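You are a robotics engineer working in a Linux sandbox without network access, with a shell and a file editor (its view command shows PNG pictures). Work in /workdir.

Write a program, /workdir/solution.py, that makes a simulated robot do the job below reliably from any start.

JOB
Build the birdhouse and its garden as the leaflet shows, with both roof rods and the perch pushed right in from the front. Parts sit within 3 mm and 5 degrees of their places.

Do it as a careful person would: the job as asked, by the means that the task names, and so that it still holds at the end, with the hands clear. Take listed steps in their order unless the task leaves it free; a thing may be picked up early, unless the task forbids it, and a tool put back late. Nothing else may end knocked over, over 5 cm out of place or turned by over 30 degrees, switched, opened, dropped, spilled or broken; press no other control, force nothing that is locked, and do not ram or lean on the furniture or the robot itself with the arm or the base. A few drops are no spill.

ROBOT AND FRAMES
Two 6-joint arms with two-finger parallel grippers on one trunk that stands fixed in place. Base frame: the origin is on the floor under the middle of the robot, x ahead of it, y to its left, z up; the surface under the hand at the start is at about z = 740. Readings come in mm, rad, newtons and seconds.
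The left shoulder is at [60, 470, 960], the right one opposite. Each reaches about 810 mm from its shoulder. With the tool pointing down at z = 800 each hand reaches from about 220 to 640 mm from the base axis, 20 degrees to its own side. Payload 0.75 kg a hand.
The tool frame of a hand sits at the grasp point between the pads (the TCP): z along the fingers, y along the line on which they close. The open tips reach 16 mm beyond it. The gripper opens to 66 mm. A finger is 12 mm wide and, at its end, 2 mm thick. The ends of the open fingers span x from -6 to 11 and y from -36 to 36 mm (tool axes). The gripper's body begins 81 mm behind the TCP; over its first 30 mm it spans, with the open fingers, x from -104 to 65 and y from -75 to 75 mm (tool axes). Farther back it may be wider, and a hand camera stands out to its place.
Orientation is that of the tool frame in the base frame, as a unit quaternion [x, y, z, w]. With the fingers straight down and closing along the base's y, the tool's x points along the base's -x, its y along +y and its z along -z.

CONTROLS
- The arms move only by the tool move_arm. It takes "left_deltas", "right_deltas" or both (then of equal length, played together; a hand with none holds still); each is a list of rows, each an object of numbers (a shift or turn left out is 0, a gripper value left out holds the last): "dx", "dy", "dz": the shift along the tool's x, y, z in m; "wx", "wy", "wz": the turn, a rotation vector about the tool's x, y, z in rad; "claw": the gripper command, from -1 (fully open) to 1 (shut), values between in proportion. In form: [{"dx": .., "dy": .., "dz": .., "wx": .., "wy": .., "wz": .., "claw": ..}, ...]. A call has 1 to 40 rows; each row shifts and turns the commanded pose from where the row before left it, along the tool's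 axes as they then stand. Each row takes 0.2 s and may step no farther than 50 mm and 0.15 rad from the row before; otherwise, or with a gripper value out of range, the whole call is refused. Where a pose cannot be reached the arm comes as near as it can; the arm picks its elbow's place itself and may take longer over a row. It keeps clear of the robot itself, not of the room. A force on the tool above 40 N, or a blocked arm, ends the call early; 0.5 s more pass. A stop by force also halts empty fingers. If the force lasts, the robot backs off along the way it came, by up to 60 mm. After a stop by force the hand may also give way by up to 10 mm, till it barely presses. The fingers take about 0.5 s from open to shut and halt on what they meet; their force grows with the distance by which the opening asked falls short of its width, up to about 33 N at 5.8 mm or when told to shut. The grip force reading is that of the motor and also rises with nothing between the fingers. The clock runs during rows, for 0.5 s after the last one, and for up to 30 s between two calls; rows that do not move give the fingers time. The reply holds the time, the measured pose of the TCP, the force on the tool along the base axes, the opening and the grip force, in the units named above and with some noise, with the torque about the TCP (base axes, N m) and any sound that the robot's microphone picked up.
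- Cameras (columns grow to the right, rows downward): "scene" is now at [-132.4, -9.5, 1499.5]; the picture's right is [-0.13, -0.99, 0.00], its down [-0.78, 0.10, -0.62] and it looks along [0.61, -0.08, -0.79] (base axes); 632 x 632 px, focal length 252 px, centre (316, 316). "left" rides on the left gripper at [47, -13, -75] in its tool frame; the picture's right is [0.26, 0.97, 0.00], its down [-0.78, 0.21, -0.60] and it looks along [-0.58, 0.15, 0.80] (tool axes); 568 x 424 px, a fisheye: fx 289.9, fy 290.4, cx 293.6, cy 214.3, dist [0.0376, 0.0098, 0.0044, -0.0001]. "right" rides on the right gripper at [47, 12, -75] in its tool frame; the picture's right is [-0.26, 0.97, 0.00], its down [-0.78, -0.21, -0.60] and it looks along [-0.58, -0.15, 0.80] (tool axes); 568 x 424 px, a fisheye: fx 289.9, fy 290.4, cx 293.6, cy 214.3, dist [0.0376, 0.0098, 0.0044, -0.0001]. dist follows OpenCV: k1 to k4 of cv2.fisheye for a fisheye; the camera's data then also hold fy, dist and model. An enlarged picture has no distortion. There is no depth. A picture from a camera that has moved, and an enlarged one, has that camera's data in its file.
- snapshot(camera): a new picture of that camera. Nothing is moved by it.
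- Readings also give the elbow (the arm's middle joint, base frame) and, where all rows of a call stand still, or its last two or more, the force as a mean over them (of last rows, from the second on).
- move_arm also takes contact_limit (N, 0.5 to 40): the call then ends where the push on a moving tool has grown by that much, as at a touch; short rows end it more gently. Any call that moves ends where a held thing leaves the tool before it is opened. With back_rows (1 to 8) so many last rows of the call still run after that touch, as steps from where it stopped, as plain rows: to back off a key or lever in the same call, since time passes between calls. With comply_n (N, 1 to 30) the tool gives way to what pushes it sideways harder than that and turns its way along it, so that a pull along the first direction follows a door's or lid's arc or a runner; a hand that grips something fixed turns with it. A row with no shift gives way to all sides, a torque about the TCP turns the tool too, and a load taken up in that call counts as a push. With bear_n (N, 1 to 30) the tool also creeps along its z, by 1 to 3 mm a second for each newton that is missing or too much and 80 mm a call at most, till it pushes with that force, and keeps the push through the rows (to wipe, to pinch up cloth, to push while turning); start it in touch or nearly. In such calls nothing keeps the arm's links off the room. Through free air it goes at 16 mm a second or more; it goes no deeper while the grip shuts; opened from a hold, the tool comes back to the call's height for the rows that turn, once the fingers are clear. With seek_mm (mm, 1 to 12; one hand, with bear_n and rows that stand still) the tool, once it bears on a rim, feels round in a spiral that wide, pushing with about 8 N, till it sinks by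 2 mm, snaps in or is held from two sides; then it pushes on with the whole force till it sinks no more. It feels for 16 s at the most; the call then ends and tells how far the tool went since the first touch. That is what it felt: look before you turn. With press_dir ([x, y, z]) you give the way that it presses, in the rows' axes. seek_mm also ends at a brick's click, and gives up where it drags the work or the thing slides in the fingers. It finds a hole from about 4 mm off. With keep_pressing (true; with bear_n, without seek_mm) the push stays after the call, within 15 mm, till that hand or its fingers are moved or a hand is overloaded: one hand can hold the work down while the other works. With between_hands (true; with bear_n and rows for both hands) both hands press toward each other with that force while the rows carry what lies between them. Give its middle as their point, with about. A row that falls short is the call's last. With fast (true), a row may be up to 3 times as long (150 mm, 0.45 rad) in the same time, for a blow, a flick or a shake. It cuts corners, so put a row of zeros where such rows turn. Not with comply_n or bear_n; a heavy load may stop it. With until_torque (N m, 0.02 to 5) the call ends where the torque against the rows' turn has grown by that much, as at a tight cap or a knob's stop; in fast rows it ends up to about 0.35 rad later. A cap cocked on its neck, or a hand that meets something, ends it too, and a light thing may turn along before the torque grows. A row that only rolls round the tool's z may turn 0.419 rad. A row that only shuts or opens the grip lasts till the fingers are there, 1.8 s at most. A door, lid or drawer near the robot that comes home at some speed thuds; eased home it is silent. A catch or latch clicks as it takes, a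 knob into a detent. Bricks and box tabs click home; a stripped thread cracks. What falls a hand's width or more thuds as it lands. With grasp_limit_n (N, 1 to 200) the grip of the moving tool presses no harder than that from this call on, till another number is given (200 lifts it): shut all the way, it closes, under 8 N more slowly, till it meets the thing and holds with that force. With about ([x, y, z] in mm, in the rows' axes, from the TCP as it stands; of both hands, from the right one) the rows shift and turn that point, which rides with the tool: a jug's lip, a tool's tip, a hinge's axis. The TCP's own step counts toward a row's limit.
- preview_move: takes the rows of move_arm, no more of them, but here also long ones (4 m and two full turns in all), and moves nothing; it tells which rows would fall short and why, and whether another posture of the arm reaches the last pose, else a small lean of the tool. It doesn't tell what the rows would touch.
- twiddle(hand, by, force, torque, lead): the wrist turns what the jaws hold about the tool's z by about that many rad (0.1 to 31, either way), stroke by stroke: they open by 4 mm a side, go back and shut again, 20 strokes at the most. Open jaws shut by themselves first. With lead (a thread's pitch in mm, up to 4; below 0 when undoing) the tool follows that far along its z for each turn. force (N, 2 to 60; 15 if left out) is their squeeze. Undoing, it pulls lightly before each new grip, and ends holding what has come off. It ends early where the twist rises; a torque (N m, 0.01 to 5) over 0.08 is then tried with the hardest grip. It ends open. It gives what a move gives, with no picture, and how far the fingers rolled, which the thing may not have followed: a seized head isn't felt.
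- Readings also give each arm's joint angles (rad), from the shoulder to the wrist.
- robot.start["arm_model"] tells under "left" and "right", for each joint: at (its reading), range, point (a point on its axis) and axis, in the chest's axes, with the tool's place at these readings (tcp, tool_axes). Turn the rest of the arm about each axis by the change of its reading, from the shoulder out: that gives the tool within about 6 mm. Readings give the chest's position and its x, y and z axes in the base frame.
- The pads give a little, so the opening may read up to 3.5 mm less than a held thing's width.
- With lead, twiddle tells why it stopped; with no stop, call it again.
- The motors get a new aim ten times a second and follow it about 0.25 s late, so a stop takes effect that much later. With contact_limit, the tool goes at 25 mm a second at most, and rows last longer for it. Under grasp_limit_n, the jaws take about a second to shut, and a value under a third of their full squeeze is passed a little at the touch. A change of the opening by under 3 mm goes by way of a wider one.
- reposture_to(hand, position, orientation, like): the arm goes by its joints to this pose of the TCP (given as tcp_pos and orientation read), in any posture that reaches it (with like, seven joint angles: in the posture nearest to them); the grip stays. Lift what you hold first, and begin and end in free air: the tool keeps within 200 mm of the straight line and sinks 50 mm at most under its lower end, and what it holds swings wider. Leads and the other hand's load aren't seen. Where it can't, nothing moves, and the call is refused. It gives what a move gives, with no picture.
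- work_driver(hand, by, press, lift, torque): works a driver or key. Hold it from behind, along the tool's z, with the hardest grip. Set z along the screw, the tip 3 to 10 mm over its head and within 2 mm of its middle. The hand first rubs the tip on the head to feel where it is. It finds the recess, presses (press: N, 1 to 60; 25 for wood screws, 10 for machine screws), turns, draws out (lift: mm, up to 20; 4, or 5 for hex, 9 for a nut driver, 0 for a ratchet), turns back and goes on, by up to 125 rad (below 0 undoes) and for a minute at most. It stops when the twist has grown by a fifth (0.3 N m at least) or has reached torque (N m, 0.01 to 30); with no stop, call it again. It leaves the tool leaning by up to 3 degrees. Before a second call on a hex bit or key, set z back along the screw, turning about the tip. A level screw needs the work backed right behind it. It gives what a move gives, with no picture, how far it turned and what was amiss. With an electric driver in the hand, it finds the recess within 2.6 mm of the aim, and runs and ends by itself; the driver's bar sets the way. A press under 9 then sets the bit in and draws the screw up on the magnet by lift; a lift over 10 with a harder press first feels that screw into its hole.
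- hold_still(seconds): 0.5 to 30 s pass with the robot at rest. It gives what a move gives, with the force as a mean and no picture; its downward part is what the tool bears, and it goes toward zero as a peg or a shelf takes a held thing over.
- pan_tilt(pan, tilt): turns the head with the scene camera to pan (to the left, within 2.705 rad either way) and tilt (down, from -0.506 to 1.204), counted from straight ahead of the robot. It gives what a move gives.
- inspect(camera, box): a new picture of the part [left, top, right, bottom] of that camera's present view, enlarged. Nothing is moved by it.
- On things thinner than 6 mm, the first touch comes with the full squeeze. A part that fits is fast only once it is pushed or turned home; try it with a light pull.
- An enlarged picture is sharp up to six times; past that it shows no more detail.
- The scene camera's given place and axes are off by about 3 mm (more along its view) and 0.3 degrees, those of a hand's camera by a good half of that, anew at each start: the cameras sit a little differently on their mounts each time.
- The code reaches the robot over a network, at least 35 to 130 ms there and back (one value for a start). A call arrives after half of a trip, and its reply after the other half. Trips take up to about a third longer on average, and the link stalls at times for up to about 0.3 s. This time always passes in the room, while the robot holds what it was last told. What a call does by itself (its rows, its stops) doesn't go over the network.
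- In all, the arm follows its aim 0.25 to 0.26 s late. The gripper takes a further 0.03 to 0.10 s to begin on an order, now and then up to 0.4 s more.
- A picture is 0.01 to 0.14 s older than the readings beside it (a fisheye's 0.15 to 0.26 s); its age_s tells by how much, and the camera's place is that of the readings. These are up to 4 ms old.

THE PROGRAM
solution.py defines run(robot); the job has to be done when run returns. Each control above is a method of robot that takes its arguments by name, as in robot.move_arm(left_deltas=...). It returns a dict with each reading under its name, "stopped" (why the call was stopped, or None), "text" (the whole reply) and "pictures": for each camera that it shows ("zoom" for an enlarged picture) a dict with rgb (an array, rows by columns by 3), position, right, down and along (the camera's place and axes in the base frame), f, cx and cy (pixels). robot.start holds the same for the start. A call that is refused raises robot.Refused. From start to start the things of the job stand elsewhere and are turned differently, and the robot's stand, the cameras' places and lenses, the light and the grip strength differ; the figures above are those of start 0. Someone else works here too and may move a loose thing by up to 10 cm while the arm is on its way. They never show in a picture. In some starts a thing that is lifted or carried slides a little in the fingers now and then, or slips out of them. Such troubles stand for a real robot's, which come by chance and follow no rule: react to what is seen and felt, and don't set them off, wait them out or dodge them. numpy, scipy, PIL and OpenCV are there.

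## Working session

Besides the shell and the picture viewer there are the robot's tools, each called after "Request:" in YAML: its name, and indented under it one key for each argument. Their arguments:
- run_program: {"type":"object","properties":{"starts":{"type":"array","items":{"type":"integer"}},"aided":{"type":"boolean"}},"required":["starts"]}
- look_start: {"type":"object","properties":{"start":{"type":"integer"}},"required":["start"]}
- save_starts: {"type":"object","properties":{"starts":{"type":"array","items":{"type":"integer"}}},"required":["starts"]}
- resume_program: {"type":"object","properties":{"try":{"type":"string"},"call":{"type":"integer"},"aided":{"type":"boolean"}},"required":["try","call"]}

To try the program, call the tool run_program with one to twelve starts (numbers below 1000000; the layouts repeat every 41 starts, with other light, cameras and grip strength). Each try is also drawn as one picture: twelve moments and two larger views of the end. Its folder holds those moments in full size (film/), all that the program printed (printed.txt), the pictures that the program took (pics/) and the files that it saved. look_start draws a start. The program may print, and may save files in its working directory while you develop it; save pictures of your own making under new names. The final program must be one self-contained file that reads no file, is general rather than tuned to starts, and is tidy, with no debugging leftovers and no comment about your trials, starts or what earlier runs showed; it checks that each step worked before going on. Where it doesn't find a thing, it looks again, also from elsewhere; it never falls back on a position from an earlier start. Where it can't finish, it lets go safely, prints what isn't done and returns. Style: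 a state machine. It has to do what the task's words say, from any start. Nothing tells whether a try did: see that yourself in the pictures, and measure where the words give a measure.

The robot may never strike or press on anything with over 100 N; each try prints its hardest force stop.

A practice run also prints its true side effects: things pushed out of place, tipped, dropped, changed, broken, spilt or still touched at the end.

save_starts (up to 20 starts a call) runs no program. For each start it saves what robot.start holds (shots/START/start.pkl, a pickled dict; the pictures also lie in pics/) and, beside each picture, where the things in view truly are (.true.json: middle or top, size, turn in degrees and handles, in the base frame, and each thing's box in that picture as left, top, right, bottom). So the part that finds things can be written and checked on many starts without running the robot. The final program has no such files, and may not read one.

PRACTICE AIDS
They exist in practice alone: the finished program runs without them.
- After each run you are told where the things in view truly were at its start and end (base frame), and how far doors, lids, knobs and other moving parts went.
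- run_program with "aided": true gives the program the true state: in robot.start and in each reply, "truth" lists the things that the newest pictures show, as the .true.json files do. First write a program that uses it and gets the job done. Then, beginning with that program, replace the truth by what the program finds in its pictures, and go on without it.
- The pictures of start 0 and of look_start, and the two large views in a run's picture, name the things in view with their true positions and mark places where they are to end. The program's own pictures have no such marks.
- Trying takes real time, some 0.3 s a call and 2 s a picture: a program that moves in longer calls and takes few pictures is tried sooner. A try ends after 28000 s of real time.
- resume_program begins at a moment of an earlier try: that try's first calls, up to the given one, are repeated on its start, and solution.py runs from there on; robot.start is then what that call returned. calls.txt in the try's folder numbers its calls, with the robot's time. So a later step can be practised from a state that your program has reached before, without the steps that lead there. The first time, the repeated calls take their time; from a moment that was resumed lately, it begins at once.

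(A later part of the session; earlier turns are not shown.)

```bash
cd /workdir && cat src/a_geometry.py src/c_world.py src/g_eyes.py
```

```text
"""Builds the birdhouse kit and its garden with two soft arms.

Every thing on the table has a model whose edges are fitted to the scene and
hand pictures. The same fits calibrate the arms while they work. A state
machine takes each part through finding, picking, inserting and checking.
Lengths are in mm, angles in rad, and poses are 4 x 4 matrices.
"""
import contextlib
import functools
import itertools
from collections import Counter, namedtuple

import cv2
import numpy as np
from scipy import ndimage
from scipy.spatial.transform import Rotation
from dbg import note, log  #DBG

DEG = np.pi / 180
X, Y, Z = np.eye(3)
TABLE_Z = 740.0


# ---------------------------------------------------------------- geometry

def pose(position=(0, 0, 0), rotation=np.eye(3)):
    position, rotation = np.asarray(position, float), np.asarray(rotation, float)
    result = np.zeros(np.broadcast_shapes(position.shape[:-1], rotation.shape[:-2]) + (4, 4))
    result[..., :3, :3] = rotation
    result[..., :3, 3] = position
    result[..., 3, 3] = 1
    return result


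def shift(x=0.0, y=0.0, z=0.0):
    return pose(np.stack(np.broadcast_arrays(x, y, z), -1))


def spin(vector):
    """Rotation matrices of rotation vectors."""
    vector = np.array(vector, float)
    return Rotation.from_rotvec(vector.reshape(-1, 3)).as_matrix().reshape(vector.shape + (3,))


def turn(axis, angle):
    """Turns about one unit axis."""
    cross, angle = np.cross(np.eye(3), axis), np.asarray(angle, float)[..., None, None]
    return pose(rotation=np.eye(3) + np.sin(angle) * cross + (1 - np.cos(angle)) * (cross @ cross))


def inverse(frame):
    back = np.swapaxes(frame[..., :3, :3], -1, -2)
    return pose(-(back @ frame[..., :3, 3:])[..., 0], back)


def nudge(step):
    """The pose of a six-vector: a shift, then a rotation vector."""
    step = np.asarray(step, float)
    return pose(step[..., :3], spin(step[..., 3:]))


def step_of(frame):
    """The six-vector of a pose."""
    vector = Rotation.from_matrix(frame[..., :3, :3].reshape(-1, 3, 3)).as_rotvec()
    return np.concatenate([frame[..., :3, 3], vector.reshape(frame.shape[:-2] + (3,))], -1)


def carry(frame, points):
    """Points (n x 3) moved by one pose or by a stack of poses."""
    return np.asarray(points, float) @ np.swapaxes(frame[..., :3, :3], -1, -2) + frame[..., None, :3, 3]


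def place_of(frame, point):
    return frame[..., :3, :3] @ np.asarray(point, float) + frame[..., :3, 3]


def norm(vector):
    return np.linalg.norm(vector, axis=-1)


def unit(vector):
    vector = np.asarray(vector, float)
    return vector / (norm(vector)[..., None] + 1e-12)


def axes(z, x):
    """The rotation with this z axis and with its x axis nearest to x."""
    z = unit(z)
    y = unit(np.cross(z, x))
    return np.stack(np.broadcast_arrays(np.cross(y, z), y, z), -1)


def about(point, frame):
    """The motion `frame` carried out about a point."""
    return pose(point) @ frame @ pose(-np.asarray(point, float))


def adjoint(frame):
    """Turns a small step in the frame's axes into one in its parent's axes."""
    rotation = frame[:3, :3]
    result = np.zeros((6, 6))
    result[:3, :3] = result[3:, 3:] = rotation
    result[:3, 3:] = np.cross(frame[:3, 3], rotation.T).T
    return result


def doubt(millimetres, degrees, pivot=(0, 0, 0)):
    """The covariance of a pose that may shift, and turn about a pivot, by so much."""
    root = adjoint(pose(pivot)) * np.r_[np.ones(3) * millimetres, np.ones(3) * degrees * DEG]
    return root @ root.T


def flat_doubt(millimetres, degrees):
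    return doubt((millimetres, millimetres, 0), (0, 0, degrees))


def root_of(covariance):
    """A thin matrix whose product with its transpose is the pose covariance."""
    scale = np.array([1, 1, 1, 100, 100, 100.0])
    values, vectors = np.linalg.eigh(covariance * np.outer(scale, scale))
    keep = values > 1e-6
    return vectors[:, keep] * np.sqrt(values[keep]) / scale[:, None]


def between(start, end, millimetres, radians):
    """Poses on the straight way from start (left out) to end, in steps no longer than given."""
    step = step_of(inverse(start) @ end)
    count = int(max(norm(step[:3]) / millimetres, norm(step[3:]) / radians)) + 1
    return start @ nudge(np.outer(np.arange(1, count + 1) / count, step))


def heading(frame):
    return np.arctan2(frame[..., 1, 0], frame[..., 0, 0])


def flattened(frame):
    """The part of a motion that stays in its level plane."""
    return shift(*frame[:2, 3]) @ turn(Z, heading(frame))


# Each holder's load: name, shape and place in the holder.
STOCK = {
    "wall holder": [("plain gable", "plain gable", shift(0, 81, 15)), ("entrance gable", "entrance gable", shift(0, 27, 15)),
                    ("second wall", "wall", shift(0, -27, 15)), ("first wall", "wall", shift(0, -81, 15))],
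    "roof holder": [("ridge", "ridge", shift(0, 54, 5)), ("first roof panel", "roof", shift(0, 0, 47)),
                    ("second roof panel", "roof", shift(0, -54, 47))],
    "rod rest": [("first rod", "rod", shift(-45, -50, 25)), ("second rod", "rod", shift(0, -50, 25)),
                 ("perch", "perch", shift(45, 15.5, 25))],
    "garden holder": [("first fence", "fence", shift(0, -75, 15)), ("second fence", "fence", shift(0, -25, 15)),
                      ("pink tulip", "pink tulip", shift(0, 25, 15)), ("yellow tulip", "yellow tulip", shift(0, 75, 15))],
}
LOOSE = ("perch", "pink tulip", "yellow tulip")


class World:
    """All bodies, as far as their places are known."""

    def __init__(self):
        self.things = {name: Body(name, SHAPES[name]) for name in ["floor", *STOCK, "leaflet"]}
        for holder, load in STOCK.items():
            for name, shape, place in load:
                self.things[name] = Body(name, SHAPES[shape], *(() if name in LOOSE else (self[holder], place)))
        self.homes = [(SHAPES[shape], self[holder], place) for holder, load in STOCK.items() for _, shape, place in load]
        self.trunk = [Body(name, SHAPES[name], None, shift(y=y))
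                      for name, y in (("deck", 0), ("mast", 0), ("shoulder", 470), ("shoulder", -470))]
        self.links = list(self.trunk)
        self.near_edge, self.far_edge, self.right_edge, self.left_edge = 190, 760, -700, 700

    def __getitem__(self, name):
        return self.things[name]

    def known(self):
        return [thing for thing in self.things.values() if thing.known]

    def obstacles(self, *without):
        """All that an arm has to keep clear of, but for the other arm."""
        return [thing for thing in self.known() if thing not in without] + self.trunk

    def group(self, body):
        """The things that move with a body."""
        return [thing for thing in self.things.values() if body in thing.chain()]

    def homes_of(self, part):
        """The poses that a part of this shape has in the holders and in the house."""
        return np.reshape([base.pose @ place for shape, base, place in self.homes if shape is part.shape and base.known], (-1, 4, 4))

    def over_table(self, points, margin=0):
        """Which points lie over the table, by a margin; it reaches a little beyond the leaflet at the far edge."""
        x, y = points[..., 0], points[..., 1]
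        return np.minimum.reduce([x - self.near_edge, self.far_edge + 180 - x, y - self.right_edge, self.left_edge - y]) > margin

    def cast(self, eye, rays, without=()):
        """Distance and colour of what each ray meets first."""
        with np.errstate(divide="ignore"):
            depth = np.where(rays[:, 2] < -0.01, (TABLE_Z - eye[2]) / rays[:, 2], 1e5)
        colour = np.where(self.over_table(eye + rays * depth[:, None]), CLOTH, NOTHING)
        for body in self.known() + self.links:
            if body in without:
                continue
            frame = body.pose
            way = place_of(frame, body.shape.middle) - eye
            clear = way @ way - body.shape.radius ** 2
            near = np.nonzero(rays @ way > (np.sqrt(clear) if clear > 0 else -np.inf))[0]
            if len(near):
                reach, paint = body.shape.cast((eye - frame[:3, 3]) @ frame[:3, :3], rays[near] @ frame[:3, :3])
                first = reach < depth[near]
                depth[near[first]], colour[near[first]] = reach[first], paint[first]
        return depth, colour
# ---------------------------------------------------------------- looking

BASES = ["floor", *STOCK]
POSE_SLACK = np.array([0.12, 0.12, 0.12, 6])
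# The turns after which a thing looks nearly the same.
LOOK_ALIKES = {"floor": [turn(Z, np.pi)], "perch": [about((0, -20, 0), turn(Z, np.pi))]}


def outline(*bodies):
    return np.vstack([carry(body.pose, body.shape.corners) for body in bodies])


def restore(places):
    for body, local in places.items():
        body.local = local


def agreement(things):
    """The share of these things' edges that the last fit found."""
    return sum(thing.seen * thing.match for thing in things) / (sum(thing.seen for thing in things) + 3)


def play_of(thing):
    """How far a thing may have moved since it was last seen."""
    if thing.name in BASES:
        return flat_doubt(2, 1)
    if thing.parent is None:
        return doubt(2.5, 5, thing.shape.middle)
    if thing.parent.name in BASES:
        return doubt(1 + thing.shape.axis * (0, 2, 0), 2 if thing.shape.axis.any() else (2.5, 1, 1))
    to_thing = adjoint(inverse(thing.local))
    return to_thing @ doubt((2, 1, 2), (1.5, 4, 1.5), PAD) @ to_thing.T


def stances(body):
    """The poses, but for place and heading, in which a thing may rest on the table."""
    upright = shift(z=[TABLE_Z - body.shape.low[2]])
    if body.name in BASES:
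        return upright
    return np.concatenate([lying(body.shape)] + [upright] * 2 * (KINDS[body.shape] is TULIP))


def propped(body, most_tilt):
    """Stances of a part that are tilted at random, with their lowest point on the table, on a base or on the house."""
    count = 2000
    frames = (turn(X, RANDOM.uniform(0, most_tilt * DEG, count)) @ turn(Z, RANDOM.uniform(-np.pi, np.pi, count))
              @ RANDOM.choice(stances(body), count))
    levels = np.where(RANDOM.random(count) < most_tilt / 300, RANDOM.uniform(20, 150, count),
                      RANDOM.choice([0, 0, 0, 10, 15, 18], count))
    return shift(z=TABLE_Z + levels - carry(frames, probes(body.shape))[..., 2].min(1)) @ frames


class Eyes:
    """Keeps the world's model in step with what the three cameras show."""

    def __init__(self, robot, world):
        self.robot, self.world = robot, world
        picture = robot.start["pictures"]["scene"]
        self.scene = Camera("scene", picture, None, picture_pose(picture))

    def view(self, camera, points, margin=12):
        reply = self.robot.inspect(camera=camera.name, box=camera.box(points, margin))
        return View(reply["pictures"]["zoom"], camera)

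    def overview(self):
        return self.view(self.scene, [(x, y, TABLE_Z) for x in (230, 800) for y in (-470, 560)])

    def look(self, thing, base, points, arms=(), margin=15):
        """Fits a thing, a base near it and the arms' hands to new pictures of these points."""
        views = [self.view(self.scene, points, margin + 25)] + [self.view(arm.camera, points, margin) for arm in arms]
        around = [] if base is None else [other for other in self.world.group(base) if other is not thing]
        doubts = {} if base is None else {base: play_of(base)}
        doubts.update({arm.hand: arm.hand_doubt() for arm in arms})
        doubts[thing] = play_of(thing)
        sought = list(doubts)
        doubts.update({other: doubt(0.35, (0.6 if other.shape.axis.any() else 2.2, 0.4, 0.4)) for other in around if other is not base})
        before, best = {body: body.local for body in doubts}, (0.4, None)
        alike = LOOK_ALIKES.get(thing.name, []) if thing.parent is None and thing is not base else []
        for widen, (index, twist) in itertools.product((1, 3, 7), enumerate([np.eye(4), *alike])):
            if index == 0 and best[0] > 0.72:
                break
            thing.local = thing.local @ twist
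            fit(self.world, views, [thing] + around,
                {body: covariance * (widen ** 2 if body in sought else 1) for body, covariance in doubts.items()})
            merit = min(agreement([thing]), agreement([thing] + around)) - 0.012 * widen
            if merit > best[0]:
                best = (merit, {body: (body.local, body.covariance) for body in sought})
                for other in around:
                    other.sighted = other.pose if other.match > 0.55 or other.seen < 30 else None
            restore(before)
        if best[1] is None:
            raise Unseen(thing)
        for body, (local, covariance) in best[1].items():
            body.local, body.covariance = local, covariance
        for arm in arms:
            arm.learn()

    def plausible(self, body, poses):
        """Which poses have the thing over the table and in a place of its own, or neither in the air nor inside another."""
        middles = place_of(poses, body.shape.middle)
        gaps = clearance(body.shape, poses, [thing for thing in self.world.known() if body not in thing.chain()], False)
        resting = middles[:, 2] < place_of(stances(body), body.shape.middle)[:, 2].max() + 4
        sunk = (carry(poses, probes(body.shape))[..., 2].min(1) < TABLE_Z - 3) | (gaps < -2.5)
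        at_home = (norm(middles[:, None] - place_of(self.world.homes_of(body), body.shape.middle)) < 10).any(1)
        return ((resting | (gaps < 5)) & ~sunk | at_home) & self.world.over_table(middles)

    def leads(self, body, view, most_tilt):
        """The poses of a thing that suit the colours in a view best, and its usual places near them."""
        search, homes = Search(self.world, view, body, self.world.group(body)), self.world.homes_of(body)
        guesses = search.guesses(stances(body) if body.name in BASES else propped(body, most_tilt), 4000 + 200 * most_tilt)
        guesses = np.concatenate([homes, guesses])
        guesses = guesses[self.plausible(body, guesses)][:2500 + 30 * most_tilt]
        spread = doubt(np.array([1, 1, most_tilt / 180]) * body.shape.radius / 10, (most_tilt / 10, most_tilt / 10, 10))
        leads = search.best(guesses, spread, 6 + most_tilt // 15) if len(guesses) else []
        log("find", body.name, [(int(a), round(float(c), 2), f[:3, 3].round().tolist(), int(heading(f) / DEG)) for a, c, f in leads[:3]])  #DBG
        frames = []
        for gain, share, frame in leads:
            if gain > 0.6 * leads[0][0] and share > 0.25 and not any(np.allclose(frame, other, 0, POSE_SLACK) for other in frames):
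                frames.append(frame)
        twins = [frame @ twist for frame in frames[:1] for twist in LOOK_ALIKES.get(body.name, [])]
        return [home for home in homes if any(norm(place_of(home - frame, body.shape.middle)) < 30 for frame in frames)
                ] + frames + twins

    def find(self, body, views):
        """Seeks a thing anywhere in the views by its colours, then tries the best places by its edges in close-ups."""
        note("find", self, body, views)  #DBG
        before, is_base = (body.parent, body.local), body.name in BASES
        body.parent, body.local = None, np.eye(4)
        things = self.world.group(body)
        nominal = {thing: thing.local for thing in things}
        doubts = {thing: play_of(thing) for thing in things}
        best, close_ups, aim = (0.5, None, nominal), None, np.zeros(3)
        may_lean = not is_base and (len(views) > 1 or body.name in LOOSE)
        for most_tilt, view in itertools.product((0, 90) if may_lean else (0,), views):
            for frame in self.leads(body, view, most_tilt) if best[0] < 0.75 else []:
                restore({**nominal, body: frame})
                if norm(body.middle - aim) > 30:
                    if best[0] > 0.7:
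                        continue
                    close_ups, aim = [self.view(each.camera, outline(*things), 25) for each in views], body.middle
                ray = unit(body.middle - view.camera.pose[:3, 3])
                depth = np.r_[ray @ frame[:3, :3] * most_tilt / 6, 0, 0, 0]
                doubts[body] = flat_doubt(body.shape.radius / 25, 3) if is_base else 2 * play_of(body) + np.outer(depth, depth)
                fit(self.world, close_ups, things, doubts)
                frames = pose(np.outer([0] if is_base else [0, -3, 3, -6, 6, -9, 9], ray)) @ body.pose
                frames = frames[self.plausible(body, frames)]
                if agreement(things) > best[0] and len(frames):
                    best = (agreement(things), close_ups[0], {**nominal, body: frames[0]})
        restore(best[2])
        if best[1] is None:
            body.parent, body.local = before
        else:  #DBG
            log("found", body.name, body.middle, heading(body.pose) / DEG, best[0])  #DBG
        return best[1]

    def find_table(self, view):
        """Finds the table's edges and the leaflet, which stands square to them."""
        world, xs, ys = self.world, np.arange(190, 860, 3), np.arange(-750, 750, 3)
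        pixels = view.pixels(carry(inverse(self.scene.pose), shift(xs[:, None], ys, TABLE_Z)[..., :3, 3]))
        cloth, paper = view.likeness(pixels, CLOTH) - view.likeness(pixels, ROBOT), view.likeness(pixels, PRINT) - 0.45
        near = np.argmin(np.cumsum(cloth[:, np.abs(ys) < 350].mean(1) - 0.3)[xs < 420])
        far = max(np.argmin(np.cumsum(paper[:, np.abs(ys) < 150].mean(1))[:-6]), near + 80)
        middle = np.argmax(np.convolve(paper[far + 1:far + 6].mean(0) - (np.abs(ys) > 360), np.ones(140), "same"))
        shown = view.inside(pixels[near:far])
        covered = np.cumsum((cloth[near:far] * shown).sum(0) / (shown.sum(0) + 1) - 0.15)
        world.near_edge, world.far_edge = xs[near], xs[far] - 3
        world.right_edge, world.left_edge = min(ys[np.argmin(covered)], -400), max(ys[np.argmax(covered)], 400)
        world["leaflet"].local = shift(world.far_edge, ys[middle], TABLE_Z)
        fit(world, [view], [world["leaflet"]], {world["leaflet"]: doubt((3, 25, 0), (0, 1, 0.5))})
        log("table", xs[near], xs[far], ys[middle], world.right_edge, world.left_edge)  #DBG

    def survey(self):
        """Finds the table's edges, the floor and the holders, and levels the scene camera on them."""
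        world, view = self.world, self.overview()
        self.find_table(view)
        close_ups = [close_up for name in BASES if (close_up := self.find(world[name], [view]))]
        if len(close_ups) < 3:
            raise Setback("the kit is not to be seen")
        things = [thing for thing in world.known() if thing.name != "leaflet"]
        to_camera = adjoint(inverse(self.scene.pose) @ pose(outline(*things).mean(0)))
        doubts = {self.scene: to_camera @ doubt((0, 0, 4), (0.3, 0.3, 0)) @ to_camera.T}
        fit(world, close_ups, things, {**doubts, **{thing: play_of(thing) for thing in things}})

    def review(self):
        """Checks in an overview that the loose things are where they were, and seeks those that are not."""
        world, view = self.world, self.overview()
        for body in [thing for thing in world.things.values() if thing.parent is None and thing.name != "leaflet"]:
            if body.known:
                things, local = world.group(body), body.local
                note("quiet", True)  #DBG
                fit(world, [view], things, {body: play_of(body) / 4})
                note("quiet", False)  #DBG
                note("row", "review", (body.name, sum(thing.seen for thing in things), agreement(things)))  #DBG
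                moved, body.local = norm((body.local - local)[:3, 3]), local
                seen = sum(thing.seen for thing in things)
                if seen < 6 or (agreement(things) > 0.45 * seen / (seen + 3) and moved < 4):
                    continue
                log("review doubts", body.name, sum(thing.seen for thing in things), agreement(things), moved)  #DBG
            self.find(body, [view])
```

```bash
cd /workdir && cat src/h_hands.py
```

```text
# ---------------------------------------------------------------- handling

PECKS = 9
# For each push home: how far beyond the seat it aims, its speed and its stir.
PUSHES = [(2.5, 6, 0), (5, 3, 2), (8, 3, 4), (12, 4, 5), (14, 4, 6)]


class Bench:
    """The two arms and their eyes: the skills that the job is made of."""

    def __init__(self, robot):
        self.world = World()
        self.arms = left, right = Arm(robot, "left"), Arm(robot, "right")
        left.other, right.other = right, left
        self.world.links += [*left.limbs, *left.fingers, *right.limbs, *right.fingers]
        self.eyes = Eyes(robot, self.world)
        self.floor = self.world["floor"]

    def travel(self, arm, joints):
        if np.abs(joints - arm.joints).max() > 0.02:
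            arm.follow(arm.paced(route(self.world, arm, joints), 36))

    def stand_aside(self, arm):
        """Draws an arm in and swings it out of the scene camera's view of the table."""
        self.travel(arm, np.array([0.45 * arm.sign, -0.45, 1.95, 0, 1.45, 0]))

    def watch(self, arm, postures=()):
        """Sets an idle arm aside with its camera on the house, clear of the other arm in these postures."""
        ghosts = [ghost for joints in postures for ghost in arm.other.ghosts(joints)]
        joints = vantage(self.world, arm, place_of(self.floor.pose, (0, 10, 60)), 400, 1.8 * arm.sign, 0.5, more=ghosts)
        if np.abs(joints - arm.joints).max() > 0.15 or room(self.world, arm, arm.joints[None], ghosts)[0] < 10:
            self.travel(arm, joints)
        if arm.held is None and arm.gap < WIDEST - 5:
            arm.grip(WIDEST)

    def scout(self, arm, spot, distance):
        """Views of a spot on the table from a hand's side and from the head."""
        target, azimuth = np.r_[spot[:2], TABLE_Z + 40], RANDOM.uniform(1.7, 2.3) * arm.sign
        self.stand_aside(arm.other)
        self.travel(arm, vantage(self.world, arm, target, distance, azimuth, RANDOM.uniform(0.75, 1.1)))
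        arm.grip(WIDEST)
        return [self.eyes.view(arm.camera, [target], 0.6 * distance), self.eyes.overview()]

    def calibrate(self, arm):
        """Looks at the things on an arm's side in several postures, from high up at first."""
        far, near = ("wall holder", "garden holder") if arm.sign > 0 else ("roof holder", "rod rest")
        views = [("floor", 400, 1.0, 0), (far, 380, 1.1, 0.8), (near, 290, 1.4, -1.5), ("floor", 280, 1.1, 2.2)]
        for name, distance, elevation, roll in views[len(arm.sightings):]:
            base = self.world[name]
            points = outline(*self.world.group(base))
            x, y, _ = arm.shoulder[:3, 3] - points.mean(0)
            self.travel(arm, vantage(self.world, arm, points.mean(0), distance, np.arctan2(y, x), elevation, roll))
            self.eyes.look(base, base, points, [arm], 40)

    def examine(self, arm, part):
        """Looks at a thing that a hand is about to grip, with the base that it stands on or near."""
        if part is arm.other.held:
            return self.eyes.look(part, None, outline(part), self.arms)
        bases = [self.world[name] for name in BASES if self.world[name].known]
        distances = [base.shape.distance(carry(inverse(base.pose), [part.middle]))[0] for base in bases]
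        base = part.parent or (bases[np.argmin(distances)] if min(distances) < 60 else None)
        return self.eyes.look(part, base, outline(part), [arm], 15 if base is None else 45)

    def close_in(self, plan):
        """Brings the fingers to their place at a thing, looking as often as is needed."""
        arm, part = plan.arm, plan.part

        def pads_to_go():
            return place_of(part.pose @ plan.grip, PAD) - place_of(arm.hand.pose, PAD)

        def surprise():
            expected = pads_to_go()
            self.examine(arm, part)
            log("  surprise", pads_to_go() - expected)  #DBG
            if norm(pads_to_go() - expected) > 20:
                raise Setback(f"the {part.name} has moved")
            return norm(pads_to_go() - expected)

        if plan.opening < arm.gap - 3:
            arm.grip(plan.opening)
        self.travel(arm, arm.solve(part.pose @ plan.grip @ shift(z=-STANDOFF), plan.flip))
        if abs(plan.opening - arm.gap) > 0.7:
            arm.grip(plan.opening)
        narrow = plan.opening - plan.width < 5
        if surprise() > (1.5 if narrow else 3):
            arm.glide(part.pose @ plan.grip @ shift(z=-14 if narrow else -32))
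            surprise()
        tool = part.pose @ plan.grip
        arm.way_back = tool @ shift(z=-STANDOFF)
        if narrow:
            for aside in (0, 1.3, -1.3, 2.6, -2.6):
                arm.settle(tool @ shift(0, aside, -9), 1, 2)
                arm.glide(tool @ shift(0, aside, 0.5), speed=4, gain=0)
                if pads_to_go() @ tool[:3, 2] < 2.5:
                    break
        else:
            arm.settle(tool @ shift(z=-18 if part.shape.axis.any() else -28), min((plan.opening - plan.width) / 5, 2.2))
            arm.settle(tool, 1.3)
        if norm(pads_to_go()) > 3.7:
            raise Setback(f"the fingers are held up short of the {part.name}")
        log("closed in", part.name, pads_to_go())  #DBG

    def grasp(self, plan):
        self.close_in(plan)
        plan.arm.grip(0)
        log("gripped", plan.part.name, plan.arm.gap)  #DBG
        if not plan.width - 4 < plan.arm.gap < plan.width + 2.5:
            raise Setback(f"the fingers missed the {plan.part.name}")

    def push(self, plan):
        self.close_in(plan)
        plan.arm.way_back = None
        plan.arm.glide(pose(plan.seat) @ plan.part.pose @ plan.grip, speed=7, gain=0)
        self.let_go(plan.arm, plan.opening)

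    def take(self, plan):
        """Grips a part; the pads square it up between them."""
        arm, part = plan.arm, plan.part
        self.grasp(plan)
        offset = step_of(about(-PAD, inverse(arm.hand.pose) @ part.pose @ plan.grip)) * (1, 0, 1, 0, 1, 0)
        part.parent, part.local = arm.hand, about(PAD, nudge(offset)) @ inverse(plan.grip)
        arm.held, arm.way_back = part, None

    def draw_out(self, arm, way, distance):
        start = arm.hand.pose
        arm.glide(pose(14 * way) @ start, speed=6, gain=0)
        arm.glide(pose(distance * way) @ start)

    def hand_over(self, giving, held_out, taking):
        self.travel(giving.arm, held_out)
        self.take(taking)
        giving.arm.held = None
        self.let_go(giving.arm, giving.opening)
        self.watch(giving.arm)

    def bring(self, arm, seat, twin, flip):
        """Carries the held part to where it hovers before its seat."""
        arm.held.local = arm.held.local @ inverse(twin)
        joints = arm.solve(seat.pose_at([seat.hover, 0]) @ inverse(arm.held.local), flip)
        self.watch(arm.other, joints)
        self.travel(arm, joints[0])

    def oversee(self, part, seat):
        """Looks at a part and its seat with all cameras that have them in view."""
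        points = np.vstack([outline(part), carry(seat.pose_at(0), part.shape.corners)])
        arms = [arm for arm in self.arms if arm.held is part or unit(place_of(inverse(arm.camera.pose), part.middle))[2] > 0.6]
        self.eyes.look(part, seat.base, points, arms, max(60 - part.shape.radius, 15))
        log("  miss", seat.name, np.array(seat.miss(part.pose)) / (1, 1, DEG), step_of(inverse(seat.pose_at(0)) @ part.pose) / np.repeat([1, DEG], 3), "pad", place_of(inverse(part.local), PAD))  #DBG

    def insert(self, arm, seat):
        """Pecks the held part through each narrow place of its way in, then pushes it home."""
        part, tries, hold, level = arm.held, Counter(), arm.held.local, seat.way[2] < 0.5

        def tool(depth):
            return seat.pose_at(depth) @ inverse(part.local)

        def miss():
            return seat.miss(part.pose)

        def look():
            self.oversee(part, seat)
            slide = step_of(about(-PAD, part.local @ inverse(hold)))
            if miss().out > seat.gates[0] + 2 and (norm(slide[:3]) > 5 or norm(slide[3:]) > 7 * DEG):
                raise Setback(f"the {part.name} has slid in the fingers")
            return part.middle

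        def line_up(depth, tolerance):
            for _ in range(3):
                out, aside, turned_by = miss()
                if abs(out - depth) > 2.2 or aside > tolerance or turned_by > 1.2 * tolerance * DEG:
                    arm.glide(tool(depth), speed=14 if out > depth + 20 else 7, gain=0.5)

        seen_at = look()
        if miss().out > seat.gates[0] and miss().aside > 4:
            line_up(max(miss().out, seat.hover - 6), 4)
        while tries[None] < len(PUSHES):
            gate = next((gate for gate in seat.gates if miss().out > gate - 1.7), None)
            tries[gate] += 1
            if gate is None:
                beyond, speed, stir = PUSHES[tries[None] - 1]
                arm.press(tool(-beyond), seat.way, speed, stir)
            elif tries[gate] > PECKS:
                raise Setback(f"the {part.name} does not go in")
            elif level and tries[gate] % 2 == 0 and miss().aside < 2:
                arm.press(tool(gate - 8 - tries[gate]), seat.way, 3, 2)
            else:
                if tries[gate] > 1:
                    arm.glide(pose(seat.way * (gate + (8 if level else 3) - miss().out)) @ arm.hand.pose, speed=7, gain=0)
                if tries[gate] > 1 or miss().out > gate + 1:
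                    line_up(gate + 3, 2)
                    if tries[gate] > 1 or norm(part.middle - seen_at) > 24:
                        seen_at = look()
                    line_up(gate + 3, 0.7)
                arm.press(tool(gate - (7 if level else 5)), seat.way, 4)
            log("  peck", gate, tries[gate], np.array(miss()) / (1, 1, DEG))  #DBG
            if gate is None or level:
                seen_at = look()
                if miss().out < 0.9:
                    return

    def withdraw(self, arm, seat):
        """Draws the held part back along its way in, if it is there; tells whether it comes."""
        part = arm.held
        for stride in (14, 25, 50, 100):
            out, aside, _ = seat.miss(part.pose)
            if aside > 30 or out > seat.hover - 3:
                break
            poses = seat.pose_at(np.linspace(out, min(out + stride, seat.hover), 5))
            arm.glide(*(poses[1:] @ inverse(poses[0]) @ arm.hand.pose), speed=7, gain=0)
            if out < seat.gates[0] - 3:
                self.oversee(part, seat)
                if seat.miss(part.pose).out < out + 4:
                    return False
        return True

    def let_go(self, arm, gap, base=None):
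        """Takes the push off, opens the fingers to a gap and draws them back."""
        if arm.held is not None:
            arm.held.attach(base)
            arm.held = None
        arm.follow(arm.joints[None], 0, comply_n=30)
        arm.grip(gap)
        arm.way_back = arm.hand.pose @ shift(z=-STANDOFF)
        self.back_off(arm)

    def set_down(self, arm):
        self.travel(arm, plan_setting_down(self.world, arm))
        self.let_go(arm, arm.gap + 10)

    def back_off(self, arm):
        goal, arm.way_back = arm.way_back, None
        if goal is not None:
            arm.glide(goal)

    def drag(self, plan):
        """Slides the floor along a way, looking every few centimetres how it follows."""
        arm, floor = plan.arm, self.floor
        self.grasp(plan)
        arm.way_back = None
        for piece in np.array_split(plan.seat, (len(plan.seat) + 2) // 3):
            hold = flattened(inverse(floor.pose) @ arm.hand.pose @ inverse(plan.grip)) @ plan.grip
            arm.glide(*(piece @ hold), speed=10, gain=0)
            lag = (piece[-1] @ hold - arm.hand.pose)[:2, 3]
            if 4 < norm(lag) < 18:
                arm.glide(shift(*lag) @ piece[-1] @ hold, speed=10, gain=0)
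            floor.local = floor.pose @ flattened(inverse(floor.pose) @ arm.hand.pose @ inverse(hold))
            self.eyes.look(floor, floor, outline(floor), [arm])
            log("  dragged", floor.pose[:2, 3], heading(floor.pose) / DEG, "off", step_of(inverse(piece[-1]) @ floor.pose) / np.repeat([1, DEG], 3))  #DBG
            if arm.gap < plan.width - 4:
                raise Setback("the floor slipped from the fingers")
        self.let_go(arm, plan.opening)
```

```bash
cd /workdir && cat src/e_arm.py
```

```text
# ---------------------------------------------------------------- the arms

UPPER_ARM, FOREARM, HAND = np.array([59.55, 0, 300]), 300.0, 199.7
JOINT_LOW = np.array([-2.2, -1.75, 0.36, -2.98, -1.77, -2.98])
JOINT_HIGH = np.array([2.2, 1.17, 2.85, 2.98, 1.95, 2.98])
SAG = np.array([0, 2.8, 2.3, 11, 6, 45]) / 1000
FRICTION = np.array([2.5, 3.2, 6.5, 2.2, 2.6, 2.0]) / 1000
LOAD_FRICTION = np.array([0, 1.6, 0, 0, 0, 0]) / 1000
LEAST_TURN = np.array([0.6, 0.6, 0.8, 1.5, 1.5, 2.0]) / 1000
WIDEST = 66.0
PAD = np.array([4.0, 0, 10])
# The spread of the joints' zeros, of their bending under load, and of the shoulder's and the camera's places.
TUNING_SPREAD = np.r_[[2.5 * DEG] * 6, 0.002, 0.002, 0.01, 0.01, [4] * 3, [0.25 * DEG] * 3, [1.8] * 3, [0.17 * DEG] * 3]
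MODEL_DOUBT = doubt(0.8, 0.25)

SHAPES.update({
    "deck": Shape([block((-220, 190), (-600, 600), (770, 818), ROBOT)], 50),
    "mast": Shape([block((-230, -175), (-30, 30), (818, 1400), ROBOT)], 50),
    "shoulder": Shape([block((-25, 145), (-85, 85), (818, 900), ROBOT)], 50),
    "upper arm": Shape([block((-25, 25), (-52, 52), (0, 325), ROBOT), block((0, 85), (-52, 52), (275, 325), ROBOT)], 20),
    "forearm": Shape([block((-25, 25), (-52, 52), (-25, 90), ROBOT), block((-25, 25), (-32, 32), (90, 215), ROBOT)], 10),
    "wrist": Shape([block((-22, 22), (-32, 32), (-90, 18), ROBOT)], 10),
    "palm": Shape([block((-36, 36), (-36, 36), (-212, -100), ROBOT), block((-30, 32), (-76, 76), (-102, -78), ROBOT),
                   block((30, 66), (-32, 32), (-112, -72), ROBOT), block((-106, -30), (-26, 26), (-155, -84), ROBOT)], 6),
    "finger": Shape([
        Solid(rectangle(2.5, 4.8, 19, 9.6), 0, 16.3, ROBOT, top=rectangle(4.4, 1.1, 11, 2.2)),
        Solid(rectangle(1.5, 11.5, 44, 20), -30, 0, ROBOT, top=rectangle(2.5, 4.8, 19, 9.6)),
        Solid(rectangle(1, 14, 58, 24), -47, -30, ROBOT, top=rectangle(1.5, 11.5, 44, 20)),
        Solid(rectangle(1, 14, 58, 24), -72, -47, ROBOT)], 3),
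})


class Setback(Exception):
    """A step did not work out."""


class Unseen(Setback):
    """The pictures do not show a thing where it was thought to be."""

    @property
    def thing(self):
        return self.args[0]

    def __str__(self):
        return f"the {self.thing.name} is not seen where it should be"


def link_frames(joints):
    """Frames of the upper arm, forearm, wrist and tool, from the shoulder."""
    q = np.moveaxis(joints, -1, 0)
    upper = turn(Z, q[0]) @ turn(Y, q[1])
    fore = upper @ pose(UPPER_ARM) @ turn(Y, q[2])
    wrist = fore @ shift(z=FOREARM) @ turn(Z, q[3])
    return upper, fore, wrist, wrist @ turn(Y, q[4]) @ turn(Z, q[5]) @ shift(z=HAND)


def joint_loads(joints):
    """The torque of the arm's weight on each joint, in N m."""
    upper, fore, wrist, tool = (frame[..., :3, :3] for frame in link_frames(joints))
    hand = 0.755 * tool @ Z
    lower = hand + 3.4 * fore @ Z
    whole = lower + 5.9 * upper @ unit(UPPER_ARM)
    pairs = [(0 * whole, whole), (upper @ Y, whole), (fore @ Y, lower), (fore @ Z, hand), (wrist @ Y, hand),
             (tool @ Z, -0.1 * tool @ X)]
    return np.stack([axis[..., 1] * lever[..., 0] - axis[..., 0] * lever[..., 1] for axis, lever in pairs], -1)


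def joints_for(tool, flip):
    """Joint angles for tool poses seen from the shoulder; flip is the sign of the wrist's bend."""
    wrist = place_of(tool, -HAND * Z)
    length, kink = norm(UPPER_ARM), np.arctan2(UPPER_ARM[0], UPPER_ARM[2])
    bend = np.arccos(np.clip(((wrist ** 2).sum(-1) - length ** 2 - FOREARM ** 2) / (2 * length * FOREARM), -1, 1))
    lean = (np.arctan2(norm(wrist[..., :2]), wrist[..., 2])
            - np.arctan2(FOREARM * np.sin(bend), length + FOREARM * np.cos(bend)))
    waist = np.arctan2(wrist[..., 1], wrist[..., 0])
    rest = turn(Y, -lean - bend) @ turn(Z, -waist) @ tool
    return np.stack([waist, lean - kink, bend + kink, np.arctan2(flip * rest[..., 1, 2], flip * rest[..., 0, 2]),
                     flip * np.arccos(np.clip(rest[..., 2, 2], -1, 1)),
                     np.arctan2(flip * rest[..., 2, 1], -flip * rest[..., 2, 0])], -1)


def within_limits(joints):
    return ((joints > JOINT_LOW) & (joints < JOINT_HIGH)).all(-1)


class Arm:
    """One arm: where its hand truly is, as learnt from its camera, and how to get it somewhere."""

    def __init__(self, robot, side):
        self.robot, self.side = robot, side
        self.sign = 1 if side == "left" else -1
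        self.shoulder = shift(60, 470 * self.sign, 960)
        self.joint_signs = np.array([-self.sign, 1, 1, -self.sign, 1, -self.sign])
        self.tuning, self.tuning_root = np.zeros(len(TUNING_SPREAD)), np.diag(TUNING_SPREAD)
        self.sightings, self.leftovers = [], np.zeros((0, 6))
        self.hand = Body(side + " hand", SHAPES["palm"])
        self.limbs = [Body(name, SHAPES[name]) for name in ("upper arm", "forearm", "wrist")] + [self.hand]
        self.fingers = [Body("finger", SHAPES["finger"], self.hand) for _ in range(2)]
        self.held = self.other = self.way_back = None
        self.shut = False
        self.read(robot.start)
        picture = robot.start["pictures"][side]
        self.mount = inverse(self.reading) @ picture_pose(picture)
        self.camera = Camera(side, picture, self.hand, self.mount)
        self.command = self.joints - SAG * joint_loads(self.joints)

    def read(self, reply):
        side = self.side
        self.reading = pose(reply[side + "_tcp_pos"], Rotation.from_quat(reply[side + "_orientation"]).as_matrix())
        self.gap = reply[side + "_finger_gap"]
        self.force = np.array(reply.get(side + "_mean force", reply[side + "_wrist_force"]))  #DBG
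        self.refine(np.delete(reply[side + "_joint angles"], 2) * self.joint_signs)

    def refine(self, joints):
        """Sharpens the coarse joint readings by the reading of the tool's pose."""
        weights = np.r_[[5.0] * 3, [800] * 3]
        trials = joints + np.vstack([np.zeros(6), np.eye(6)]) * 5e-4
        errors = step_of(inverse(self.reading) @ self.shoulder @ link_frames(trials)[3]) * weights
        slopes = (errors[1:] - errors[0]).T
        self.joints = joints - 5e-4 * np.linalg.solve(slopes.T @ slopes + np.eye(6), slopes.T @ errors[0])
        self.place_links()

    def place_links(self):
        for limb, frame in zip(self.limbs, self.frames(self.joints)):
            limb.local = frame
        self.hand.local = self.hand.local @ self.trim(self.joints)
        for finger, frame in zip(self.fingers, finger_frames(self.gap)):
            finger.local = frame

    def ghosts(self, joints):
        """Bodies for the limbs and fingers as they would stand in a posture."""
        frames = self.frames(joints)
        return [Body(limb.name, limb.shape, None, frame) for limb, frame in zip(self.limbs[:3], frames)] + hand_at(frames[3], self.gap)

    @property
    def flip(self):
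        return 1 if self.joints[4] >= 0 else -1

    def bending(self, joints, tuning):
        """What the true joint angles have over their readings."""
        bend = np.zeros(tuning.shape[:-1] + (6,))
        bend[..., 1:5] = tuning[..., 6:10]
        return tuning[..., :6] + bend * joint_loads(joints)

    def frames(self, joints, tuning=None):
        tuning = self.tuning if tuning is None else tuning
        shoulder = self.shoulder @ nudge(tuning[..., 10:16])
        return [shoulder @ frame for frame in link_frames(joints + self.bending(joints, tuning))]

    def trim(self, joints):
        """What the tuned model left unexplained in nearby postures."""
        postures = np.array([sighting[0] for sighting in self.sightings]).reshape(-1, 6)
        weights = (norm(joints[..., None, :] - postures) / 0.4 + 1e-3) ** -4
        return nudge(weights @ self.leftovers / (weights.sum(-1, keepdims=True) + 1))

    def tool(self, joints):
        return self.frames(joints)[3] @ self.trim(joints)

    def solve(self, poses, flip, rounds=2):
        """The joint readings at which the hand truly has these poses."""
        poses = inverse(self.shoulder @ nudge(self.tuning[10:16])) @ poses
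        joints = joints_for(poses, flip) - self.tuning[:6]
        for _ in range(rounds):
            joints = joints_for(poses @ inverse(self.trim(joints)), flip) - self.bending(joints, self.tuning)
        return joints

    def camera_errors(self, joints, seen):
        """How far the model's camera lies from where it was seen, and the slopes of that by the tuning."""
        trials = (self.tuning + np.vstack([0 * TUNING_SPREAD, np.diag(TUNING_SPREAD)]) / 100)[:, None]
        errors = step_of(self.camera.local @ inverse(seen) @ self.frames(joints, trials)[3] @ self.mount
                         @ nudge(trials[..., 16:]) @ inverse(self.camera.local))
        return errors[0], np.moveaxis(errors[1:] - errors[0], 0, -1) * 100 / TUNING_SPREAD

    def hand_doubt(self):
        root = self.camera_errors(self.joints[None], self.camera.pose)[1][0] @ self.tuning_root
        return root @ root.T + 2 * MODEL_DOUBT

    def learn(self):
        """Retunes the model after the hand's pose has been fitted to pictures."""
        self.sightings = [sighting for sighting in self.sightings if norm(sighting[0] - self.joints) > 0.2]
        self.sightings.append((self.joints, self.camera.pose,
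                               np.linalg.cholesky(np.linalg.inv(4 * self.hand.covariance + MODEL_DOUBT)).T))
        note("row", "sightings", (self.side, self.joints, self.camera.pose, self.hand.covariance, self.mount))  #DBG
        joints, seen, weights = (np.array(column) for column in zip(*self.sightings))
        for _ in range(3):
            errors, slopes = self.camera_errors(joints, seen)
            errors, slopes = weights @ errors[..., None], weights @ slopes
            trust = (1 + (errors ** 2).sum(1, keepdims=True) / 15) ** -0.5 if len(joints) > 4 else 1
            errors, slopes = (errors * trust).ravel(), (slopes * trust).reshape(-1, len(self.tuning))
            covariance = np.linalg.inv(slopes.T @ slopes + np.diag(TUNING_SPREAD ** -2))
            self.tuning = self.tuning - covariance @ (slopes.T @ errors + self.tuning / TUNING_SPREAD ** 2)
        self.tuning_root = np.linalg.cholesky((covariance + covariance.T) / 2)
        mount = self.mount @ nudge(self.tuning[16:])
        if self.held is not None:
            self.held.local = mount @ inverse(self.camera.local) @ self.held.local
        self.camera.local = mount
        self.leftovers = step_of(inverse(self.frames(joints)[3]) @ seen @ inverse(mount))
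        log("  learn", self.side, len(joints), "left over", self.leftovers[-1, :3], self.leftovers[-1, 3:] / DEG)  #DBG
        self.place_links()

    def play(self, steps, **options):
        """Sends rows of steps, each maybe with a gripper command, and reads both arms."""
        keys = ("dx", "dy", "dz", "wx", "wy", "wz", "claw")
        rows = [dict(zip(keys, map(float, (*step[:3] / 1000, *step[3:])))) for step in steps]
        reply = self.robot.move_arm(**{self.side + "_deltas": rows}, **options)
        note("clock", reply["clock"])  #DBG
        self.read(reply)
        self.other.read(reply)
        note("reply", reply)  #DBG
        if reply["stopped"]:
            self.command = self.joints - SAG * joint_loads(self.joints)
            raise Setback(f"the {self.side} arm was stopped: {reply['stopped']}")

    def grip(self, gap):
        self.shut = gap == 0
        self.play([np.r_[np.zeros(6), claw(gap)]] * 2)

    def follow(self, path, gain=0.8, **options):
        """Goes through rows of joint readings, leading each joint by its sag and friction.

        The lead against friction is taken back at the end, so that the arm rests without creeping.
        The gain is the share of the final miss that later moves allow for.
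        A call ends once the wrist has bent the other way, since the robot may not follow it there.
        """
        legs = np.split(path, np.nonzero(path[:-2, 4] * self.flip < -0.25)[0][:1] + 1)
        for rows in [rows for leg in legs for rows in np.array_split(leg, len(leg) // 33 + 1)]:
            loads = joint_loads(rows)
            leads = np.clip(np.diff(rows, axis=0, prepend=self.joints[None]) / 1e-4, -1, 1)
            leads *= np.abs(rows - self.joints).max(0) > LEAST_TURN
            commands = rows - SAG * loads + leads * (FRICTION + LOAD_FRICTION * np.abs(loads))
            commands = np.vstack([self.command, commands, commands[-1], rows[-1] - SAG * loads[-1]])
            tools = link_frames(commands)[3]
            tools = np.concatenate([tools[:1]] + [between(a, b, 49, 0.147) for a, b in zip(tools, tools[1:])])
            steps, self.command = step_of(inverse(tools[:-1]) @ tools[1:]), commands[-1]
            started = self.joints  #DBG
            self.play(steps, **options)
            note("row", "moves", (self.side, started, rows, leads[-1], self.joints, gain, self.force, options))  #DBG
            if np.abs(self.joints - rows[-1]).max() > 0.6:
                self.reposture(rows[-1])
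            else:
                self.command = self.command + gain * (self.joints - rows[-1])

    def reposture(self, joints):
        """Has the robot take up a posture that it did not keep to while following the tool's poses."""
        command = joints - SAG * joint_loads(joints)
        goal = self.shoulder @ link_frames(command)[3]
        log("  REPOSTURE", self.joints, joints)  #DBG
        try:
            self.read(self.robot.reposture_to(
                hand=self.side, position=goal[:3, 3].tolist(), like=np.insert(command * self.joint_signs, 2, 0).tolist(),
                orientation=Rotation.from_matrix(goal[:3, :3]).as_quat().tolist()))
            self.command = command
        except self.robot.Refused as refusal:
            self.command = self.joints - SAG * joint_loads(self.joints)
            raise Setback(f"the {self.side} arm cannot change its posture: {refusal}") from refusal

    def paced(self, corners, speed):
        """Rows along joint-space corners that start and end gently; speed is in mm a row."""
        corners = np.vstack([self.joints, corners])
        dense = np.vstack([corners[:1]] + [np.linspace(a, b, 13)[1:] for a, b in zip(corners, corners[1:])])
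        tools = link_frames(dense)[3]
        steps = step_of(inverse(tools[:-1]) @ tools[1:])
        effort = np.maximum.reduce([norm(steps[:, :3]), 290 * norm(steps[:, 3:]), 200 * np.abs(np.diff(dense, axis=0)).max(1)])
        progress = np.r_[0, np.cumsum(effort + 1e-9)]
        ramp = 3 if speed > 20 else 2
        count = int(progress[-1] / speed) + ramp
        strides = np.minimum(np.minimum(np.arange(count) + 1, count - np.arange(count)), ramp)
        marks = np.cumsum(strides) / strides.sum() * progress[-1]
        return np.stack([np.interp(marks, progress, column) for column in dense.T], 1)

    def track(self, poses):
        """Joint readings along poses that go on from the present posture."""
        both = np.stack([self.solve(poses, 1), self.solve(poses, -1)], 1)
        path = [self.joints]
        for pair in both:
            path.append(pair[np.argmin(norm(pair - path[-1]))])
        path = np.array(path)
        if np.abs(np.diff(path, axis=0)).max() > 0.7 or ((path < JOINT_LOW - 0.05) | (path > JOINT_HIGH + 0.05))[1:].any():
            raise Setback(f"the {self.side} hand cannot get there in a straight line")
        return path[1:]

    def glide(self, *goals, speed=14, gain=0.7):
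        """Takes the hand in straight lines through true poses; the robot plays yielding rows most exactly."""
        poses = np.concatenate([between(a, b, 8, 0.04) for a, b in zip((self.hand.pose, *goals), goals)])
        self.follow(self.paced(self.track(poses), speed), gain, comply_n=30)
        log("  glide off by", place_of(self.hand.pose, PAD) - place_of(goals[-1], PAD), self.force, self.gap)  #DBG

    def settle(self, goal, tolerance, tries=3):
        """Glides to a pose till the pads are within the tolerance of their place."""
        for _ in range(tries):
            if norm(place_of(goal, PAD) - place_of(self.hand.pose, PAD)) > tolerance:
                self.glide(goal, speed=7, gain=0.5)

    def press(self, goal, way, speed, stir=0):
        """A glide that may be held up along one direction; only its miss across that is allowed for later.

        With a stir it goes on round a spiral of that radius, which loosens a part that is wedged.
        """
        shares = np.linspace(0, 1, 7 * int(stir) + 1)
        spiral = (turn(way, shares * stir * 4)[:, :3, :3] @ axes(way, X + Z)[:, 0]) * stir * shares[:, None]
        self.glide(*(pose(spiral) @ goal), goal, speed=speed, gain=0)
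        level = pose(way * (way @ (self.hand.pose - goal)[:3, 3])) @ goal
        self.command = self.command + 0.3 * (self.joints - self.track(level[None])[0])


def claw(gap):
    return 1 - 2 * min(gap, WIDEST) / WIDEST


def finger_frames(gap):
    """The two fingers' places in the tool's frame; the second is a mirror image."""
    return [np.diag([1, side, 1, 1]) @ shift(y=gap / 2) for side in (1, -1)]


def hand_at(tool, gap):
    fingers = [Body("finger", SHAPES["finger"], None, tool @ frame) for frame in finger_frames(gap)]
    return [Body("palm", SHAPES["palm"], None, tool), *fingers]
```

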